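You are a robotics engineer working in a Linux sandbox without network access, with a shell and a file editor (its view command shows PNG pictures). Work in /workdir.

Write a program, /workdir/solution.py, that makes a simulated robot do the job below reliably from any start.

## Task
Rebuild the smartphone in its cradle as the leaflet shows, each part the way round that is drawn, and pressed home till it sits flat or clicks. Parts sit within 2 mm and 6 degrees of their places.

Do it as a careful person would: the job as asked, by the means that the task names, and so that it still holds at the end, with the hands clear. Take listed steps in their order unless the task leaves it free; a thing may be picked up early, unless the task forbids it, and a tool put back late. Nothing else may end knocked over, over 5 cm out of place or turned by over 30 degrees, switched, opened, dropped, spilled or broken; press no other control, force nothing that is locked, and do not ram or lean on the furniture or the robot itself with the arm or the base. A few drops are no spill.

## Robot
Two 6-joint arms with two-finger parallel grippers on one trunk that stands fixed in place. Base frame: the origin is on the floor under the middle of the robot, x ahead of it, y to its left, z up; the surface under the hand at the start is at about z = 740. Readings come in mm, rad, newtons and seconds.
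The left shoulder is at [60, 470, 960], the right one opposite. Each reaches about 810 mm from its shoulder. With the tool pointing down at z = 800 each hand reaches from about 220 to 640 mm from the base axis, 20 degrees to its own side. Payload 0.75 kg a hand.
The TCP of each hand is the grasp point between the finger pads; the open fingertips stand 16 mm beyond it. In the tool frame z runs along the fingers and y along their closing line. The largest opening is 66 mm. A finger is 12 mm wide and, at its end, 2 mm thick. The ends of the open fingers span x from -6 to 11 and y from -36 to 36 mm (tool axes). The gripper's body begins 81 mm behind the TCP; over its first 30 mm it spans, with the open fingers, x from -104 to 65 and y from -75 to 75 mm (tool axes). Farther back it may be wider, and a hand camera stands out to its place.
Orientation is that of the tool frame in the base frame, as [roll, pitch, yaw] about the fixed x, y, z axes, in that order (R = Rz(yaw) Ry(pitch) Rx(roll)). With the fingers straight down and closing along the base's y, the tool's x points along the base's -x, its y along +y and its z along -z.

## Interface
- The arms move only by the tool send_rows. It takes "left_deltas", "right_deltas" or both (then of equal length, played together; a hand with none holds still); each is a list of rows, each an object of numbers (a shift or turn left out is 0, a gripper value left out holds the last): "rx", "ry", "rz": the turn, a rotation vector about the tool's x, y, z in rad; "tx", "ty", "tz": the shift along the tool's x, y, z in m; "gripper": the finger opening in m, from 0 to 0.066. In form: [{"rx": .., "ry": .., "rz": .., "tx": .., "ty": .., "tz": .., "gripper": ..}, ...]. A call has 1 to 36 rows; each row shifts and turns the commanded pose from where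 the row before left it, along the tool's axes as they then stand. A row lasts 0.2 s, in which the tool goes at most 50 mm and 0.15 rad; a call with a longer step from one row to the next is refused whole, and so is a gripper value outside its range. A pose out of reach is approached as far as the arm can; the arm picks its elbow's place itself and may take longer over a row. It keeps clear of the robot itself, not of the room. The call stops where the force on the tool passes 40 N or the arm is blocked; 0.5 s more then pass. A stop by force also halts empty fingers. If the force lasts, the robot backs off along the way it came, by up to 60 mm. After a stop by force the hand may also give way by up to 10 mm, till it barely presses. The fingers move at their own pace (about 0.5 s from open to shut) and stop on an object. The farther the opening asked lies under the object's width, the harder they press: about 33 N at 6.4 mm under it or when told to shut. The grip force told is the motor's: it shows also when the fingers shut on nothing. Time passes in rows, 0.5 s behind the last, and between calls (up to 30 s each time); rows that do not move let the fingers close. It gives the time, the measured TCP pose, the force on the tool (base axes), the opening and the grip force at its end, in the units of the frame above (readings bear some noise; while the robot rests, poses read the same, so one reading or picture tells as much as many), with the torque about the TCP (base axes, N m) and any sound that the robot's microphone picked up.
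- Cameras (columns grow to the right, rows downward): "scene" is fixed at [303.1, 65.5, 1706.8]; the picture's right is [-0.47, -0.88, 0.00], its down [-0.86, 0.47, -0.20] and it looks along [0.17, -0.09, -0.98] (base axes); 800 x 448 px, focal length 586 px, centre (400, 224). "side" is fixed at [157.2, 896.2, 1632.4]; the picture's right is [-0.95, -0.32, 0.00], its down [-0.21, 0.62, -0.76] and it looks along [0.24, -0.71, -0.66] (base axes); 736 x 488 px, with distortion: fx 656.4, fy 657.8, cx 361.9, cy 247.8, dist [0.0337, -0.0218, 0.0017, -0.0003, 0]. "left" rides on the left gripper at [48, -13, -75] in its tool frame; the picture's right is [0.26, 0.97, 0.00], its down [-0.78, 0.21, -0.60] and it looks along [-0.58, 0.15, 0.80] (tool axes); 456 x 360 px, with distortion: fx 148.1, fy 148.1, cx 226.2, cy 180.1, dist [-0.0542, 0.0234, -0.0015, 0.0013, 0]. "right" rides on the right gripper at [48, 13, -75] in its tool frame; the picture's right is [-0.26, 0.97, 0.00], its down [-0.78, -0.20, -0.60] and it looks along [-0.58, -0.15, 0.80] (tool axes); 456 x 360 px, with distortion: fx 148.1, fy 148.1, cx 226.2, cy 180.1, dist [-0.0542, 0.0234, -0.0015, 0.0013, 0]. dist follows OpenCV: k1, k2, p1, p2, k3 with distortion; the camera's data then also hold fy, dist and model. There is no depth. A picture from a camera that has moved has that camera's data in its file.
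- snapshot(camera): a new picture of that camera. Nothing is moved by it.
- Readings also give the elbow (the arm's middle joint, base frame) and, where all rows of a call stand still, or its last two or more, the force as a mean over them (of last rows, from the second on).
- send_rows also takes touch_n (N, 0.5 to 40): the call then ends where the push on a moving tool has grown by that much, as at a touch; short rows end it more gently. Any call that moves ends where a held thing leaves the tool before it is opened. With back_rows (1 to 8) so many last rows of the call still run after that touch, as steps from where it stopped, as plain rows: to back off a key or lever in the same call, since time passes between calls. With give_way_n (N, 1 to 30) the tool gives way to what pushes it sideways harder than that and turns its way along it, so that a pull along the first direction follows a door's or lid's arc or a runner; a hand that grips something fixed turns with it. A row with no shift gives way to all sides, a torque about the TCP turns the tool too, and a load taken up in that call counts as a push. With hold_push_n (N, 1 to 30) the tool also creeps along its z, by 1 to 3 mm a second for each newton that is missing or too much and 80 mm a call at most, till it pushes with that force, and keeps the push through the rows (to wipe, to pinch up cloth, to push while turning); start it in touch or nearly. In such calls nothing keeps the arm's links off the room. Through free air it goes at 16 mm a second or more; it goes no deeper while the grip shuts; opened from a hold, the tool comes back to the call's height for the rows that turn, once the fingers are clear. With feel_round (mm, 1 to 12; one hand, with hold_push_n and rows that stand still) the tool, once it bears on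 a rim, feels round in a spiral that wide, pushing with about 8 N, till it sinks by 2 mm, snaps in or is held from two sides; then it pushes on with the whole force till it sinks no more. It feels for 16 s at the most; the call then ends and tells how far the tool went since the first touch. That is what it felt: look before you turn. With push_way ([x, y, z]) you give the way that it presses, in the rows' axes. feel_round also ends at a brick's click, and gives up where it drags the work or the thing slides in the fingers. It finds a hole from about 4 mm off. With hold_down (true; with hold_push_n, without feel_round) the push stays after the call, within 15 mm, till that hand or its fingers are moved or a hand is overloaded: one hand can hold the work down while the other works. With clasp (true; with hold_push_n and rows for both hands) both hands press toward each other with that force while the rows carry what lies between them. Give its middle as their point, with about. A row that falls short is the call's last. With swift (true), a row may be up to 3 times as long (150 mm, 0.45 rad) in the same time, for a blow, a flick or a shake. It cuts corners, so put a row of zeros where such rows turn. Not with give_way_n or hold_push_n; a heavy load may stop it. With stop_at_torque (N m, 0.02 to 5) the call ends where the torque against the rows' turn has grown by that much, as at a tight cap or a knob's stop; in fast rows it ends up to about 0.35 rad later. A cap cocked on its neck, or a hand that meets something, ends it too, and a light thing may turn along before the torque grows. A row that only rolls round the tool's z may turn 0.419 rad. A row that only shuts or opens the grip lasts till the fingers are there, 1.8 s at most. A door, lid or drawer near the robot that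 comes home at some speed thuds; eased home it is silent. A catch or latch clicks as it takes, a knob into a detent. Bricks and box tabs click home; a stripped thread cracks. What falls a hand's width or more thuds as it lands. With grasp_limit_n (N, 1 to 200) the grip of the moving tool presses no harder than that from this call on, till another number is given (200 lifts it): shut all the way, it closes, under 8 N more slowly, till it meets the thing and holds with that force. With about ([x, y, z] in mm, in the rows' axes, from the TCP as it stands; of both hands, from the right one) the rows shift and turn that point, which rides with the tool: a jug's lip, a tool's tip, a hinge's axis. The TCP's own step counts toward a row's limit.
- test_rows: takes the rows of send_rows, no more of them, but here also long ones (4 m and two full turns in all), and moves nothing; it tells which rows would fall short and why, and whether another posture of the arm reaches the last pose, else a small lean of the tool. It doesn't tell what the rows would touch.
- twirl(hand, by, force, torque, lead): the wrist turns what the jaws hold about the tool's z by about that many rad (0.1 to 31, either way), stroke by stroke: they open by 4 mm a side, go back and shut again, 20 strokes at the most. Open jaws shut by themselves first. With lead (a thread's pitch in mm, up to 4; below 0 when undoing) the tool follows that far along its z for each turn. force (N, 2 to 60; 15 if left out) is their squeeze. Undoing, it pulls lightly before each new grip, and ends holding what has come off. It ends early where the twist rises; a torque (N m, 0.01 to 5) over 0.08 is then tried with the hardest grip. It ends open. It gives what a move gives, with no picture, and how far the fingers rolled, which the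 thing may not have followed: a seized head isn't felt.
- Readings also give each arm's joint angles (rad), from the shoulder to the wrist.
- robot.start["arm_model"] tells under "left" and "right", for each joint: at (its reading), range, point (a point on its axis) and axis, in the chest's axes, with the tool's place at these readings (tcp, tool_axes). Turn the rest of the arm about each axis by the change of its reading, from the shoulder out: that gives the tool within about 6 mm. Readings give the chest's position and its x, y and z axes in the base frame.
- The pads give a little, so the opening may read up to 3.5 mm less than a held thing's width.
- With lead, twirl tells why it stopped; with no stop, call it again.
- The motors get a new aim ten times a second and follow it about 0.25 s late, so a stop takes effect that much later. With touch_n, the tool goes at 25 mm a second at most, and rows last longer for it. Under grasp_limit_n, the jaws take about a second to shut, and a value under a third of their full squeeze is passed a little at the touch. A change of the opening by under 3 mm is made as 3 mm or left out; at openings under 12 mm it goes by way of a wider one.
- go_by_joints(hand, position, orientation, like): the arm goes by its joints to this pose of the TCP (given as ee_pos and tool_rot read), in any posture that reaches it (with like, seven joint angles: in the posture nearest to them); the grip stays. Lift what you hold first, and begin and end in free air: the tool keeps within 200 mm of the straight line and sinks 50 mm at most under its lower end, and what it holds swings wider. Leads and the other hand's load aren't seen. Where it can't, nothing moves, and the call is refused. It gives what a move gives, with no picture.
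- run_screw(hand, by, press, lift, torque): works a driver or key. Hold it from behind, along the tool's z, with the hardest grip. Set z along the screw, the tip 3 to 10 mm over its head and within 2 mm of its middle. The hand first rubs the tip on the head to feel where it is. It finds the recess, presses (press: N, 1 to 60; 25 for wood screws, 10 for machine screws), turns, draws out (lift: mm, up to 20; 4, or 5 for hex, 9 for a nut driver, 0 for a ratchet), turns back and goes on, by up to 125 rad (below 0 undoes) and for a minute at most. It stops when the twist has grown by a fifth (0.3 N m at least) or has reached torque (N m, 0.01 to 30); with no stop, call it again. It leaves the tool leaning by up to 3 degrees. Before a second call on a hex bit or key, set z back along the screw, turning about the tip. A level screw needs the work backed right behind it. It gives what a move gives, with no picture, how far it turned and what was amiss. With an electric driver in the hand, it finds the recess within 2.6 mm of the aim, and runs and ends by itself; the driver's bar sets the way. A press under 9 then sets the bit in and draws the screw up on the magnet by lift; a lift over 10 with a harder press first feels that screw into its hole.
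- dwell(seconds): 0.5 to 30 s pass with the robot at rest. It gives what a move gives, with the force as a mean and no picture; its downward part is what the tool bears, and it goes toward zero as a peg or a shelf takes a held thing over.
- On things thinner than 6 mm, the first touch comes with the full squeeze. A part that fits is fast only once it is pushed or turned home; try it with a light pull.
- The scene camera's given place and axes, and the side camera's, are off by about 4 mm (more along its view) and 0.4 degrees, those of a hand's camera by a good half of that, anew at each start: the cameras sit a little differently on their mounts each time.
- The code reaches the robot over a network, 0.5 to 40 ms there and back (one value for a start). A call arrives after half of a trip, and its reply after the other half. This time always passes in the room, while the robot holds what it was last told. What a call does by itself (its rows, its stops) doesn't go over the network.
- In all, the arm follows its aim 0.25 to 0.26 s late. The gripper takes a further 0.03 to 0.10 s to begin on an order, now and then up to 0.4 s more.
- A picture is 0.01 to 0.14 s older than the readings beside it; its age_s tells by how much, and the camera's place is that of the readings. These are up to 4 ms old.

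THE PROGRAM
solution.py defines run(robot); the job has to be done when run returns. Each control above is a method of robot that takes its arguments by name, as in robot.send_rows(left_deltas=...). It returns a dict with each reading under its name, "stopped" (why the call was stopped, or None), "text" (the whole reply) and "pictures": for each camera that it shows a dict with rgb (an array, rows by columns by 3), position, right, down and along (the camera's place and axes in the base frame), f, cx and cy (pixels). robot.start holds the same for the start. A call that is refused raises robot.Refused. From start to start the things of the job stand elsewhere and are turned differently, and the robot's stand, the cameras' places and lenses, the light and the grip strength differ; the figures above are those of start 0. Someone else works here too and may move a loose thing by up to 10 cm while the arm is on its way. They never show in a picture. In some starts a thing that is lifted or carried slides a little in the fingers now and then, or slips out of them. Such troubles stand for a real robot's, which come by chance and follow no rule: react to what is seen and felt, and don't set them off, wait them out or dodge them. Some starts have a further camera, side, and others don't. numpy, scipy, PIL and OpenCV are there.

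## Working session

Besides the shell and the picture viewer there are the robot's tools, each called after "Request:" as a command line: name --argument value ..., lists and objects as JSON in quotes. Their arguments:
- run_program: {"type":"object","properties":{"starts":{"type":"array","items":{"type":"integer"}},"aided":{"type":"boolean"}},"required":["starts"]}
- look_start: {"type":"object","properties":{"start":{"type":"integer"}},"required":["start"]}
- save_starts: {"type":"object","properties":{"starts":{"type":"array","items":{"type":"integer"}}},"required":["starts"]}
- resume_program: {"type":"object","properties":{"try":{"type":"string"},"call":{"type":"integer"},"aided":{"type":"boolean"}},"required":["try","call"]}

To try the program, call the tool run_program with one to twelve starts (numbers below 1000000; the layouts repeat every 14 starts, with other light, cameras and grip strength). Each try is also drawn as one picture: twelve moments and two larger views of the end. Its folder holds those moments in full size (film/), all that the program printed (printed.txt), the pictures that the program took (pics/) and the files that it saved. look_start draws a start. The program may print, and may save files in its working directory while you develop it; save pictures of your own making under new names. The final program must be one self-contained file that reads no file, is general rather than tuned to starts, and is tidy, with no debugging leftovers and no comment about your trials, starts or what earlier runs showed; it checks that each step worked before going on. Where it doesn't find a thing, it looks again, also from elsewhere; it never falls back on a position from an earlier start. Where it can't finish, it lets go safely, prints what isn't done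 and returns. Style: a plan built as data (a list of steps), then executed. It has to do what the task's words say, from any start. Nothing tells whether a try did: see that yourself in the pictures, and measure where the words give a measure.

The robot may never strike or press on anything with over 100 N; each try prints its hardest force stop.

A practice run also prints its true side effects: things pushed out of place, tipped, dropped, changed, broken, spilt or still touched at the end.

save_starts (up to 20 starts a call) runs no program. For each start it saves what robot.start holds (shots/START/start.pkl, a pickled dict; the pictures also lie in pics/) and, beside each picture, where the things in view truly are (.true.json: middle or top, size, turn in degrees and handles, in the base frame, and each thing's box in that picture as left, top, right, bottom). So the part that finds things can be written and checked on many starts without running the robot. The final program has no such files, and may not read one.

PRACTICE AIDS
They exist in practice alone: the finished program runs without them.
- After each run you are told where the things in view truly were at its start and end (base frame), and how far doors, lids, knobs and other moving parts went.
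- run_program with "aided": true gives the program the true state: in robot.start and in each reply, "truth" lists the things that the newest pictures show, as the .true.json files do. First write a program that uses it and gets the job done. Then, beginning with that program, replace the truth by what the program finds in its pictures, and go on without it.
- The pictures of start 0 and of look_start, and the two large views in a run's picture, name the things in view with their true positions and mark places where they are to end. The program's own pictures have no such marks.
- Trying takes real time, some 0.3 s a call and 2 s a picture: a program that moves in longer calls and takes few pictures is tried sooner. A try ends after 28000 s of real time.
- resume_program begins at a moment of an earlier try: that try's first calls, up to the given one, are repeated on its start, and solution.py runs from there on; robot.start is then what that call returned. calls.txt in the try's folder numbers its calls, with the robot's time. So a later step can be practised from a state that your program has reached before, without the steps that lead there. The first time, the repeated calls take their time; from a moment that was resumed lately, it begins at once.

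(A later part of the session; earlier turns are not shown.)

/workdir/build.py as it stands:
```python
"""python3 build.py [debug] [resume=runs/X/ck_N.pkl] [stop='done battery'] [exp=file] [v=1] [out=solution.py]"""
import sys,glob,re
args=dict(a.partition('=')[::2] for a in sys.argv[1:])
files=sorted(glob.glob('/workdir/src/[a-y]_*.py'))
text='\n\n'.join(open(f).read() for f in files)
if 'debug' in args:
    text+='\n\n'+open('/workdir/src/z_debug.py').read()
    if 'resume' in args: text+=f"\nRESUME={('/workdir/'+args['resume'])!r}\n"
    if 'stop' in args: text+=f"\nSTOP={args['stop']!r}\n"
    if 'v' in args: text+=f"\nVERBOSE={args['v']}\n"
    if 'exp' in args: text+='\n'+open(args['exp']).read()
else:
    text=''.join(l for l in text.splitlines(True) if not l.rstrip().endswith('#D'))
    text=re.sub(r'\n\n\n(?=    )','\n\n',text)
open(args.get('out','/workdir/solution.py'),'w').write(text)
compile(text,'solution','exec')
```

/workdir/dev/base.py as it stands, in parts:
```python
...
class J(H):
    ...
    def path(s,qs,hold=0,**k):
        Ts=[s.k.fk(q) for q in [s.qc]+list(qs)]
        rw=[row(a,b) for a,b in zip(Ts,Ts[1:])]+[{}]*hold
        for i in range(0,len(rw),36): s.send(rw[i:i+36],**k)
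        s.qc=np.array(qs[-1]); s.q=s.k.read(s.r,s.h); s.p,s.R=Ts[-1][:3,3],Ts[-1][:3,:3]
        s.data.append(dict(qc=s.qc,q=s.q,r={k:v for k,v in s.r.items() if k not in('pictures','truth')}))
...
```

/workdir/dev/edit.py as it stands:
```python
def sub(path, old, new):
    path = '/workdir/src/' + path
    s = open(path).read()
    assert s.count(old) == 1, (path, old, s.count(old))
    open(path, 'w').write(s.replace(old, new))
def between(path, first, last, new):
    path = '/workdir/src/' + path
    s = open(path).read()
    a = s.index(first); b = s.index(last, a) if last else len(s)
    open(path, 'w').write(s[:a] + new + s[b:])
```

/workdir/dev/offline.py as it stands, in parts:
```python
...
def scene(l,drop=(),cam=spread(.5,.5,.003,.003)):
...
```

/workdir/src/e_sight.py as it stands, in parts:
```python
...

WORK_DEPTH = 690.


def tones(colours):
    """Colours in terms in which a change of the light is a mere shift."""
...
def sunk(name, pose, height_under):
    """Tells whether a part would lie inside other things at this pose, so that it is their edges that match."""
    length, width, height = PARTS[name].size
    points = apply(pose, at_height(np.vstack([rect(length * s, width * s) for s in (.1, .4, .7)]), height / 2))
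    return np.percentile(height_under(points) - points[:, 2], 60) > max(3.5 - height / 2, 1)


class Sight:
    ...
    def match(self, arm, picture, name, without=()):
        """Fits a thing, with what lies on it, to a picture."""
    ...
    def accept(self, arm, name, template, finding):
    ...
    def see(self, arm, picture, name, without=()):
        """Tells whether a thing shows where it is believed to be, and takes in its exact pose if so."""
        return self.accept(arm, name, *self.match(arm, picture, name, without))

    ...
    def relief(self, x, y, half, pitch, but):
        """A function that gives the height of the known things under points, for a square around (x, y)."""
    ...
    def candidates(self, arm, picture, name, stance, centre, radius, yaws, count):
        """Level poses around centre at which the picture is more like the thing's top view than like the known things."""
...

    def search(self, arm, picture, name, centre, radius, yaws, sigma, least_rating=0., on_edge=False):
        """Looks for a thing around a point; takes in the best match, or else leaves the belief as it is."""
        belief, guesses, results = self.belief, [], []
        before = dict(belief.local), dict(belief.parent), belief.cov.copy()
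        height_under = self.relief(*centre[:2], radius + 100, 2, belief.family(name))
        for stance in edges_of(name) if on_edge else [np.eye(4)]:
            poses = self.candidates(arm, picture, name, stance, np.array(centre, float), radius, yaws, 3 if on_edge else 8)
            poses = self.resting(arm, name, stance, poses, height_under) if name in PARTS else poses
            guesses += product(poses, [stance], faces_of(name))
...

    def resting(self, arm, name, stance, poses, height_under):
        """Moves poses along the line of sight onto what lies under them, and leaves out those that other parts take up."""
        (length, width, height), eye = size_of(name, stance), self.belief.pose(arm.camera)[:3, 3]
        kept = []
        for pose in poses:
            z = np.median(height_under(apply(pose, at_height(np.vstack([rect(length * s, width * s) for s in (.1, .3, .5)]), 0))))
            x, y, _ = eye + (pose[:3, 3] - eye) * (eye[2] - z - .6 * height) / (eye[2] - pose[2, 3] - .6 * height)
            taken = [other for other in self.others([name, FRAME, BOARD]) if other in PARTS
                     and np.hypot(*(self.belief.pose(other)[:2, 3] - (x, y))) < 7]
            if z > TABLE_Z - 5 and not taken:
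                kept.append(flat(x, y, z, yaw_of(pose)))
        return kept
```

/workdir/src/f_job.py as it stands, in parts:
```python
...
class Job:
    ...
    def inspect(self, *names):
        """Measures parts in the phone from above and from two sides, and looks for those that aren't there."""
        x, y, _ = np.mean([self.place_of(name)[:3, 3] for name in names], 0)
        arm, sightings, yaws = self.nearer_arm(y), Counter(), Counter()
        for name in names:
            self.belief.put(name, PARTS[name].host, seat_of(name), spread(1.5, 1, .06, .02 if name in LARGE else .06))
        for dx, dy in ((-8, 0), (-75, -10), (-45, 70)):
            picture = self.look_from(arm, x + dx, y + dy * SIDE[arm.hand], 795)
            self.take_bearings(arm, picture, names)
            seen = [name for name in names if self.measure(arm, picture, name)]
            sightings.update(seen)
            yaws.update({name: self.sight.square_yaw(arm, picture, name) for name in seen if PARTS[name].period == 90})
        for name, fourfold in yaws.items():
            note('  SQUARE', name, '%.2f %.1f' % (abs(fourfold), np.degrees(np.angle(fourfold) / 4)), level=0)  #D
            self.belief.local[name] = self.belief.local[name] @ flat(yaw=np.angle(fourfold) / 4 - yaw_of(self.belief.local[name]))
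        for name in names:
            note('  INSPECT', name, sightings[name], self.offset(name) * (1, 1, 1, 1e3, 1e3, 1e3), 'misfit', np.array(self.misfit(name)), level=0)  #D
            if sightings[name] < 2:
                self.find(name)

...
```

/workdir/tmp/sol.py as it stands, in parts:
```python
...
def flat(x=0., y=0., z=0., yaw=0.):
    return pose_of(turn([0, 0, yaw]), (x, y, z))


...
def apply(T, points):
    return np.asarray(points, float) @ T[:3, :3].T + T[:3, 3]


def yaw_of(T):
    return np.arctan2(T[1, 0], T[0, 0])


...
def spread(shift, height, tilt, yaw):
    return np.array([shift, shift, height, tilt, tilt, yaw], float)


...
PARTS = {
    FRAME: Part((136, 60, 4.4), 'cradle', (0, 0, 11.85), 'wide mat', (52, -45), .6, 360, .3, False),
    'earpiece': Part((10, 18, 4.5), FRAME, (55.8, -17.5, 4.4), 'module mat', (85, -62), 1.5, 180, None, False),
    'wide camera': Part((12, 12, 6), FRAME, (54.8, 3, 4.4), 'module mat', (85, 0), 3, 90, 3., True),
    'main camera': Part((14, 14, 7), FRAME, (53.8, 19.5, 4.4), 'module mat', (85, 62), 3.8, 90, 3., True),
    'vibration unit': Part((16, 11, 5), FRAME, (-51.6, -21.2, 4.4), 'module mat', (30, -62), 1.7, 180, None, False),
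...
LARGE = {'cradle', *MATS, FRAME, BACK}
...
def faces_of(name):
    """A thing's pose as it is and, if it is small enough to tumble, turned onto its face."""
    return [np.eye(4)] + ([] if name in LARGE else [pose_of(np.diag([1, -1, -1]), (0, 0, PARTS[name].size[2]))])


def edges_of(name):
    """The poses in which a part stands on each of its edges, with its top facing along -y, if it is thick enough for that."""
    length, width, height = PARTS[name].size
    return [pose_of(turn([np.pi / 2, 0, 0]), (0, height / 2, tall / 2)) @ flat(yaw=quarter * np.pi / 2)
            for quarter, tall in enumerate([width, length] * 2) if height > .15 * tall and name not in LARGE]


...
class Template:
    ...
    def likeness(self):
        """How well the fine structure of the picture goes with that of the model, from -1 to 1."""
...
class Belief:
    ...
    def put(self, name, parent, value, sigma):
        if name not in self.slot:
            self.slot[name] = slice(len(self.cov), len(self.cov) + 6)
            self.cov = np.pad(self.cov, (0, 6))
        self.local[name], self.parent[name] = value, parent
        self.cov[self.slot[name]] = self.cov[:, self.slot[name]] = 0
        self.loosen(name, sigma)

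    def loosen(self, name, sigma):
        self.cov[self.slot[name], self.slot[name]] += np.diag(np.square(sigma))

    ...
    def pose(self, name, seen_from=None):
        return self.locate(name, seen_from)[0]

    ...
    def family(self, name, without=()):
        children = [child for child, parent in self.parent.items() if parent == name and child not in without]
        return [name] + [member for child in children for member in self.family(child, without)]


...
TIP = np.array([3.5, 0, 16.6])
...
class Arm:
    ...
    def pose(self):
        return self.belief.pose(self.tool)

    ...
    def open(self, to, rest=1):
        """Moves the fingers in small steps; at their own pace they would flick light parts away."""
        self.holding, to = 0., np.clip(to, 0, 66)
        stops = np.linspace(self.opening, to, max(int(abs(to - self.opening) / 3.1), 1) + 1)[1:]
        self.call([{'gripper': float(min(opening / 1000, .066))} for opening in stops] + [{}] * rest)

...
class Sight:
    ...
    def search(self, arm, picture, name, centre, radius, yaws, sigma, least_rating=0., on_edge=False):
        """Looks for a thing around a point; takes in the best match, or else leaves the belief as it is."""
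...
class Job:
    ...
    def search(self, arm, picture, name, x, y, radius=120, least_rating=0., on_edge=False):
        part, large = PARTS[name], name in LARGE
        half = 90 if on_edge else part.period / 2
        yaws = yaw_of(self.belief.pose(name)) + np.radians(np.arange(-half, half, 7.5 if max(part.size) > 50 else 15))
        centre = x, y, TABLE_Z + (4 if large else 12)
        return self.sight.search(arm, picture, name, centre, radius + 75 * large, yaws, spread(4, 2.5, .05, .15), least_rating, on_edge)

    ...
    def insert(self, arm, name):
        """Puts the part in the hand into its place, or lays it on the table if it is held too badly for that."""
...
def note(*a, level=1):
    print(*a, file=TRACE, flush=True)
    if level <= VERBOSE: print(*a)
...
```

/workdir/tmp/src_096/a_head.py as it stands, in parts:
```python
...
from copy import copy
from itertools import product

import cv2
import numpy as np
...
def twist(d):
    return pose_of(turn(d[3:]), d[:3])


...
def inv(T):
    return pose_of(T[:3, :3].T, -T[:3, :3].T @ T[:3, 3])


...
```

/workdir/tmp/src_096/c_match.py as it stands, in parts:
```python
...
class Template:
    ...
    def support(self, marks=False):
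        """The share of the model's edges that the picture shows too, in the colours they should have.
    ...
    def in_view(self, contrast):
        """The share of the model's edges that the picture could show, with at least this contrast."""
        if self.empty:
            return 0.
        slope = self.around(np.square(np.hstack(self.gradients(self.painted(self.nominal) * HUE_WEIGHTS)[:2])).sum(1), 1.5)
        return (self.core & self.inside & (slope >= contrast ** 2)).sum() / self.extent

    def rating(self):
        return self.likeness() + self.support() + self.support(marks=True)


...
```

```bash
cd /workdir; cat > tmp/ed.py <<'EOF'
from edit import *
sub('f_job.py', """            self.belief.local[name] = self.belief.local[name] @ flat(yaw=np.angle(fourfold) / 4 - yaw_of(self.belief.local[name]))
""", """            if abs(np.angle(fourfold)) > .45:
                self.belief.local[name] = self.belief.local[name] @ flat(yaw=np.angle(fourfold) / 4 - yaw_of(self.belief.local[name]))
""")
EOF
PYTHONPATH=dev python3 tmp/ed.py; grep -E "^TRUTH" runs/095_start113/printed.txt | sort | uniq | cut -c1-90 | grep " 90 "; grep -n "picture" runs/095_start113/trace.txt | wc -l; cat tmp/oe.py | head -30; sed -n '/^def align/,$p' src/c_match.py | tail -22; sed -n '/^def from_above/,/^class/p' src/c_match.py | head -14
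```

```text
TRUTH charging socket [423.0, 22.0, 747.0] 38.0 90 [740.0, 754.0]
TRUTH earpiece [419.0, 83.0, 745.0] 173.0 90 [740.0, 750.0]
TRUTH main camera [359.0, 66.0, 747.0] 172.0 90 [740.0, 754.0]
TRUTH vibration unit [376.0, 109.0, 745.0] 97.0 90 [740.0, 751.0]
151
import sys; sys.path.insert(0,'/workdir/dev')
from offline import *
sol.VERBOSE=int(sys.argv[1]) if len(sys.argv)>1 else -1
L=pickle.load(open('/workdir/runs/094_start113/log.pkl','rb'))
cases={'vibration unit':range(4,8),'earpiece':range(12,16),'main camera':range(20,24),'loudspeaker':range(28,32),'charging socket':range(36,40),'wide camera':range(44,48)}
for name,pics in cases.items():
    if len(sys.argv)>2 and name not in sys.argv[2]: continue
    for i in list(pics)+[37,38,45]:
        l=L[i]
        if i<pics[0]: continue
        true=l['world']@l['poses'][name]
        out=[]
        for stance in [np.eye(4)]+edges_of(name)[:2 if PARTS[name].period>90 else 1]:
            s,arm,pic=scene(l)
            c=l['world'][:3,3]; t0=time.time()
            ratings=[]
            m=s.match
            def spy(*a,**k):
                r=m(*a,**k); ratings.append((r[0].rating(),r[0].likeness(),r[0].support(),r[0].in_view(5))); return r
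            s.match=spy
            ok=s.search(arm,pic,name,(c[0],c[1],752),120,np.radians(np.arange(0,360 if stance[2,2]>.5 else 180,15)),spread(4,2.5,.05,.15),0 if stance[2,2]>.5 else 1.3,stance)
            P=s.belief.pose(name)
            out.append(('OK ' if ok else '-- ')+'r%.2f l%.2f s%.2f v%.2f'%max(ratings,default=(0,0,0,0))+(' d%.0f n%.1f'%(np.linalg.norm(P[:3,3]-true[:3,3]),P[:3,2]@true[:3,2]) if ok else ''))
        print(name[:8],i,'off %.0f'%np.hypot(*(c-true[:3,3])[:2]),' | '.join(out))
def align(picture, moving, still, anchor, prior, steps):
    """Shifts the moving bodies, as one, till they match the picture; all poses are in the camera's axes.

    Returns the shift in the axes of anchor, the information that the picture gives on it, and the last template."""
    stiffness, shift, information = np.linalg.inv(prior), np.eye(4), np.zeros((6, 6))
    for step in steps:
        now, further = anchor @ shift, np.eye(4)
        template = Template(picture, [(shape, now @ inv(anchor) @ T) for shape, T in moving], still, step)
        for i in range(0 if template.empty else 9):
            freedom, scale = (1 if i else .05, 8) if step == 1 else (.03 * (i > 2), 16)
            information, pull = template.normal_equations(now @ further @ inv(now), now, freedom, scale)
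            change = np.linalg.solve(information + stiffness, pull - stiffness @ untwist(shift @ further))
            further = further @ twist(change)
            if i > 1 and change @ information @ change < .1:
                break
        shift = shift @ further
    return untwist(shift), information, template
def from_above(bodies, x, y, half, pitch):
    """The paints, and each pixel's paint number and height, in a square around (x, y); columns run along x, rows along y."""
    size, distance, level = 2 * int(half / pitch) + 1, 15000., apply(bodies[0][1], bodies[0][0].corners[0])[2]
    view, corner = inv(pose_of(np.diag([1., -1, -1]), (x, y, level + distance))), -(size // 2) * pitch / distance
    face, near, drawn = raster([(shape, view @ T) for shape, T in bodies], corner, corner, pitch / distance, size, size)
    paints, numbers = np.unique([paint.partition('|')[0] for paint, _ in drawn], return_inverse=True)
    return paints, numbers[face[::-1]], level + distance - 1 / np.maximum(near[::-1], .5 / distance)


class Picture:
```

```bash
cd /workdir; cat > tmp/oe.py <<'EOF'
import sys; sys.path.insert(0,'/workdir/dev')
from offline import *
sol.VERBOSE=-1
A=pickle.load(open('/workdir/runs/097_start125/log.pkl','rb')); B=pickle.load(open('/workdir/runs/096_start113/log.pkl','rb')); C=pickle.load(open('/workdir/runs/095_start113/log.pkl','rb'))
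cases=[('main camera',A[41:],(594,66,769)),('wide camera',B[-25:],(358,-33,746)),('loudspeaker',C[60:112],(359,25,749)),('earpiece',B[:20],(419,83,745)),('charging socket',C[20:50],(423,22,747)),('main camera',C[100:125],(359,66,747))]
for name,L,true in cases:
    out=[]; t0=time.process_time(); seen=set()
    for l in L:
        tip=apply(l['world']@l['poses'][l['cam']+' tool'],TIP)
        key=tuple((tip/20).round())
        if abs(tip[2]-805)>8 or np.hypot(*(tip[:2]+(15,0)-true[:2]))>85 or key in seen: continue
        seen.add(key)
        s,arm,pic=scene(l); b=s.belief; b.put(name,None,flat(300,300,740),spread(1,1,.1,.1))
        best=[]; m=s.match
        def spy(*a,**k):
            r=m(*a,**k); best.append((r[0].rating(),r[0].support(),r[0].in_view(5))); return r
        s.match=spy
        ok=s.search(arm,pic,name,(tip[0]+15,tip[1],752),75,np.radians(np.arange(-90,90,15)),spread(4,2.5,.05,.15),0,True)
        P=b.pose(name); c=apply(P,(0,0,PARTS[name].size[2]/2))
        out.append(('OK d%.0f y%.0f '%(np.linalg.norm(c-true),np.degrees(np.arctan2(P[1,2],P[0,2]))) if ok else '-- ')+'r%.2f s%.2f v%.2f'%max(best,default=(0,0,0)))
    print(name[:8],'%.0fs'%(time.process_time()-t0),' | '.join(out))
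EOF
python3 tmp/oe.py; sed -n '/^def raster/,/^class Template/p' src/c_match.py | head -40
```

```text
main cam 5s -- r1.19 s0.56 v0.81 | -- r1.41 s0.61 v1.00 | -- r0.97 s0.21 v0.97 | -- r1.25 s0.53 v0.79
wide cam 3s -- r1.41 s0.39 v0.67 | -- r1.39 s0.43 v0.72
loudspea 15s -- r0.42 s0.27 v0.61 | -- r0.67 s0.35 v0.65 | -- r0.57 s0.24 v0.63 | OK d4 y-99 r1.61 s0.62 v1.00 | -- r0.74 s0.37 v0.67 | OK d5 y-99 r1.62 s0.63 v1.00
earpiece 8s OK d1 y83 r1.89 s0.91 v1.00 | OK d2 y-97 r1.83 s0.87 v1.00 | -- r1.17 s0.50 v0.43 | OK d2 y-97 r1.81 s0.86 v1.00 | OK d2 y-98 r1.97 s0.79 v1.00
charging 10s OK d3 y38 r1.73 s0.68 v1.00 | OK d3 y-141 r1.78 s0.75 v1.00 | OK d3 y-142 r1.98 s0.72 v1.00 | -- r0.87 s0.18 v0.62 | OK d2 y-142 r1.94 s0.69 v1.00 | -- r1.34 s0.63 v1.00 | OK d3 y-140 r1.53 s0.68 v1.00
main cam 4s OK d2 y80 r1.74 s0.79 v1.00 | OK d2 y81 r1.73 s0.80 v1.00 | -- r0.71 s0.21 v0.95
def raster(bodies, x0, y0, pitch, width, height):
    """Draws (shape, pose in the camera) pairs on a grid of the plane z = 1.

    Returns each pixel's face number, its inverse depth, and the paint and body number of each face."""
    xs = (x0 + pitch * np.arange(width)).astype(np.float32)
    ys = (y0 + pitch * np.arange(height)).astype(np.float32)
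    near, face = np.zeros((height, width), np.float32), np.zeros((height, width), np.int16)
    drawn = [(UNKNOWN, -1)]
    for body, (shape, T) in enumerate(bodies):
        corners, normals, first = apply(T, shape.corners), shape.normals @ T[:3, :3].T, shape.first[:-1]
        offsets = np.sum(normals * corners[first], 1)
        cells = (corners[:, :2] / np.maximum(corners[:, 2:], 1e-3) - (x0, y0)) / pitch
        low = np.clip(np.ceil(np.minimum.reduceat(cells, first)), 0, (width, height)).astype(int)
        high = np.clip(np.floor(np.maximum.reduceat(cells, first)) + 1, 0, (width, height)).astype(int)
        behind = np.minimum.reduceat(corners[:, 2], first) < 1
        low[behind], high[behind] = 0, (width, height)
        edges = np.cross(corners[shape.next], corners)
        edges[np.abs(edges[:, 0]) < 1e-9, 0] = 1e-9
        slope, start, is_left = -edges[:, 1:2] / edges[:, :1], -edges[:, 2:] / edges[:, :1], edges[:, :1] > 0
        planes = (normals / np.minimum(offsets, -1e-3)[:, None]).astype(np.float32)
        facing = (offsets < -1e-3) & (high > low).all(1) & (np.maximum.reduceat(corners[:, 2], first) > 1)
        for f in np.flatnonzero(facing):
            ring = slice(shape.first[f], shape.first[f + 1])
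            box = slice(low[f, 1], high[f, 1]), slice(low[f, 0], high[f, 0])
            x, y = xs[box[1]], ys[box[0]]
            cut = slope[ring] * y + start[ring]
            left = np.where(is_left[ring], cut, -1e9).max(0).astype(np.float32)[:, None]
            right = np.where(is_left[ring], 1e9, cut).min(0).astype(np.float32)[:, None]
            nearness = (planes[f, 1] * y + planes[f, 2])[:, None] + planes[f, 0] * x
            front = (x >= left) & (x <= right) & (nearness > near[box])
            np.copyto(near[box], nearness, where=front)
            np.copyto(face[box], len(drawn), where=front)
            drawn.append((shape.paints[f], body))
    return face, near, drawn


def from_above(bodies, x, y, half, pitch):
    """The paints, and each pixel's paint number and height, in a square around (x, y); columns run along x, rows along y."""
    size, distance, level = 2 * int(half / pitch) + 1, 15000., apply(bodies[0][1], bodies[0][0].corners[0])[2]
    view, corner = inv(pose_of(np.diag([1., -1, -1]), (x, y, level + distance))), -(size // 2) * pitch / distance
```

```bash
cd /workdir; cp src/e_sight.py tmp/e_sight_before.py; cat > tmp/ed.py <<'EOF'
from edit import *
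between('e_sight.py', '    def search(', '    def resting(', '''    def trial(self, arm, picture, name, pose, sigma):
        """Fits a thing to a picture, starting from a guess at its pose."""
        doubt = sigma if pose[2, 2] > .5 else ((sigma * (1, 1, .25, .1, .1, 1)).reshape(2, 3) @ np.abs(pose[:3, :3])).ravel()
        self.belief.put(name, None, pose, doubt)
        template, finding = self.match(arm, picture, name)
        note('   candidate', name, pose[:3, 3], np.degrees(yaw_of(pose)).round(), pose[2, 2], '%.2f %.2f %.2f view %.2f %.2f' % (template.likeness(), template.support(), template.rating(), template.in_view(0), template.in_view(5)), level=2)  #D
        return Trial(template.rating(), pose, pose @ twist(finding[2]), doubt, template, finding)

    def bettered(self, arm, picture, name, best, sigma):
        """The best of the trials that steps aside and turns lead to from this one."""
        for _ in range(4):
            middle = flat(*apply(best.fitted, (0, 0, PARTS[name].size[2] / 2)))
            steps = [flat(*way * np.array(step)) for step in ((3.5, 0, 0, 0), (0, 3.5, 0, 0), (0, 0, 0, .3)) for way in (-1, 1)]
            trials = [self.trial(arm, picture, name, middle @ step @ inv(middle) @ best.fitted, sigma) for step in steps]
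            if max(trial.rating for trial in trials) < best.rating + .02:
                break
            best = max(trials, key=BY_RATING)
        return best

    def search(self, arm, picture, name, centre, radius, yaws, sigma, least_rating=0., on_edge=False):
        """Looks for a thing around a point; takes in the best match, or else leaves the belief as it is."""
        def credible(trial):
            contrast, share, least = (0, .55, least_rating) if trial.pose[2, 2] > .5 else (5, .75, 1.5)
            return name in LARGE or (trial.rating > least and trial.template.in_view(contrast) > share
                                     and not sunk(name, trial.fitted, height_under))

        belief, guesses, trials = self.belief, [], []
        before = dict(belief.local), dict(belief.parent), belief.cov.copy()
        height_under = self.relief(*centre[:2], radius + 100, 2, belief.family(name))
        for stance in edges_of(name) if on_edge else [np.eye(4)]:
            poses = self.candidates(arm, picture, name, stance, np.array(centre, float), radius, yaws, 3 if on_edge else 8)
            poses = self.resting(arm, name, stance, poses, height_under) if name in PARTS else poses
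            guesses += [place @ stance @ face for place, face in product(poses, faces_of(name))]
        for pose in guesses:
            trials.append(self.trial(arm, picture, name, pose, sigma))
            if trials[-1].rating > 1.9 and credible(trials[-1]):
                break
        if on_edge:
            hopeful = [trial for trial in trials if trial.template.in_view(5) > .6 and not sunk(name, trial.fitted, height_under)]
            trials += [self.bettered(arm, picture, name, trial, sigma) for trial in sorted(hopeful, key=BY_RATING)[-3:]]
        best = max(filter(credible, trials), key=BY_RATING, default=None)
        if best:
            belief.put(name, None, best.pose, best.doubt)
            if best.template.support() > (.55 if on_edge else .45) and self.accept(arm, name, best.template, best.finding):
                belief.loosen(name, best.doubt / 2)
                if self.see(arm, picture, name):
                    return True
        belief.local, belief.parent, belief.cov = before
        return False

''')
sub('e_sight.py', "WORK_DEPTH = 690.\n", "WORK_DEPTH = 690.\nTrial = namedtuple('Trial', 'rating pose fitted doubt template finding')\nBY_RATING = attrgetter('rating')\n")
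sub('a_head.py', "from itertools import product\n", "from itertools import product\nfrom operator import attrgetter\n")
EOF
PYTHONPATH=dev python3 tmp/ed.py; python3 tmp/oe.py
```

```text
main cam 19s -- r1.49 s0.68 v0.81 | OK d59 y-124 r1.72 s0.76 v1.00 | -- r1.19 s0.23 v1.00 | -- r1.65 s0.67 v0.75
wide cam 8s -- r1.67 s0.55 v0.83 | -- r1.67 s0.52 v0.81
loudspea 28s -- r1.66 s0.40 v0.48 | -- r0.75 s0.20 v0.66 | -- r1.70 s0.41 v0.49 | OK d4 y-99 r1.62 s0.63 v1.00 | -- r0.96 s0.48 v0.70 | OK d5 y-100 r1.63 s0.64 v1.00
earpiece 10s OK d1 y83 r1.89 s0.91 v1.00 | OK d2 y-97 r1.83 s0.87 v1.00 | -- r1.29 s0.22 v1.00 | OK d2 y-97 r1.82 s0.86 v1.00 | OK d2 y-98 r2.00 s0.80 v1.00
charging 20s OK d3 y38 r1.72 s0.68 v1.00 | OK d3 y-141 r1.83 s0.75 v1.00 | OK d3 y-142 r1.98 s0.72 v1.00 | -- r1.10 s0.40 v0.24 | OK d2 y-142 r1.95 s0.69 v1.00 | -- r1.48 s0.62 v1.00 | OK d3 y-140 r1.53 s0.68 v1.00
main cam 8s OK d2 y81 r1.75 s0.79 v1.00 | OK d2 y81 r1.76 s0.81 v1.00 | -- r0.80 s0.23 v0.91
```

```bash
cd /workdir; cp tmp/e_sight_before.py src/e_sight.py; sed -i '/^from operator import attrgetter/d' src/a_head.py; for k in .8 1.; do cp tmp/e_sight_before.py src/e_sight.py; sed -i "s/(eye\[2\] - z - .6 \* height)/(eye[2] - z - $k * height)/" src/e_sight.py; echo $k; python3 tmp/oe.py | sed 's/ s0\.[0-9]*//g'; done; cp tmp/e_sight_before.py src/e_sight.py
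```

```text
.8
main cam 7s -- r1.20 v0.76 | -- r1.25 v1.00 | -- r0.80 v1.00 | -- r1.34 v0.81
wide cam 3s -- r1.19 v0.70 | -- r1.24 v0.77
loudspea 12s -- r0.47 v0.72 | -- r0.72 v0.78 | -- r0.54 v0.64 | OK d4 y-99 r1.60 v1.00 | -- r0.79 v0.84 | OK d5 y-100 r1.62 v1.00
earpiece 9s OK d1 y83 r1.89 v1.00 | OK d2 y83 r1.83 v1.00 | -- r1.26 v1.00 | OK d2 y-97 r1.81 v1.00 | OK d2 y-98 r1.97 v1.00
charging 12s OK d3 y38 r1.73 v1.00 | OK d3 y-141 r1.78 v1.00 | OK d3 y-142 r1.99 v1.00 | -- r0.70 v0.58 | OK d2 y-142 r1.93 v1.00 | -- r1.32 v1.00 | OK d3 y-140 r1.53 v1.00
main cam 3s OK d2 y80 r1.74 v1.00 | OK d2 y81 r1.72 v1.00 | -- r0.61 v1.00
1.
main cam 6s -- r1.28 v0.78 | -- r1.30 v1.00 | -- r0.55 v0.97 | -- r1.38 v0.84
wide cam 4s -- r1.02 v0.68 | -- r0.95 v0.65
loudspea 11s -- r0.26 v0.76 | -- r0.70 v0.75 | -- r0.50 v0.66 | OK d4 y-99 r1.60 v1.00 | -- r0.87 v0.79 | OK d5 y-100 r1.62 v1.00
earpiece 9s OK d1 y83 r1.89 v1.00 | OK d2 y-97 r1.83 v1.00 | -- r1.09 v1.00 | OK d2 y-97 r1.81 v1.00 | OK d2 y-98 r1.97 v1.00
charging 10s OK d3 y38 r1.71 v1.00 | OK d3 y-141 r1.78 v1.00 | OK d3 y-142 r1.98 v1.00 | -- r1.40 v0.44 | OK d2 y-142 r1.93 v1.00 | -- r1.12 v1.00 | OK d3 y-140 r1.53 v1.00
main cam 4s OK d2 y80 r1.74 v1.00 | OK d2 y81 r1.73 v1.00 | -- r0.74 v0.90
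```

```bash
cd /workdir; rm -rf tmp/src_101; cp -r src tmp/src_101; python3 build.py debug v=-1
```

```text
(no output)
```

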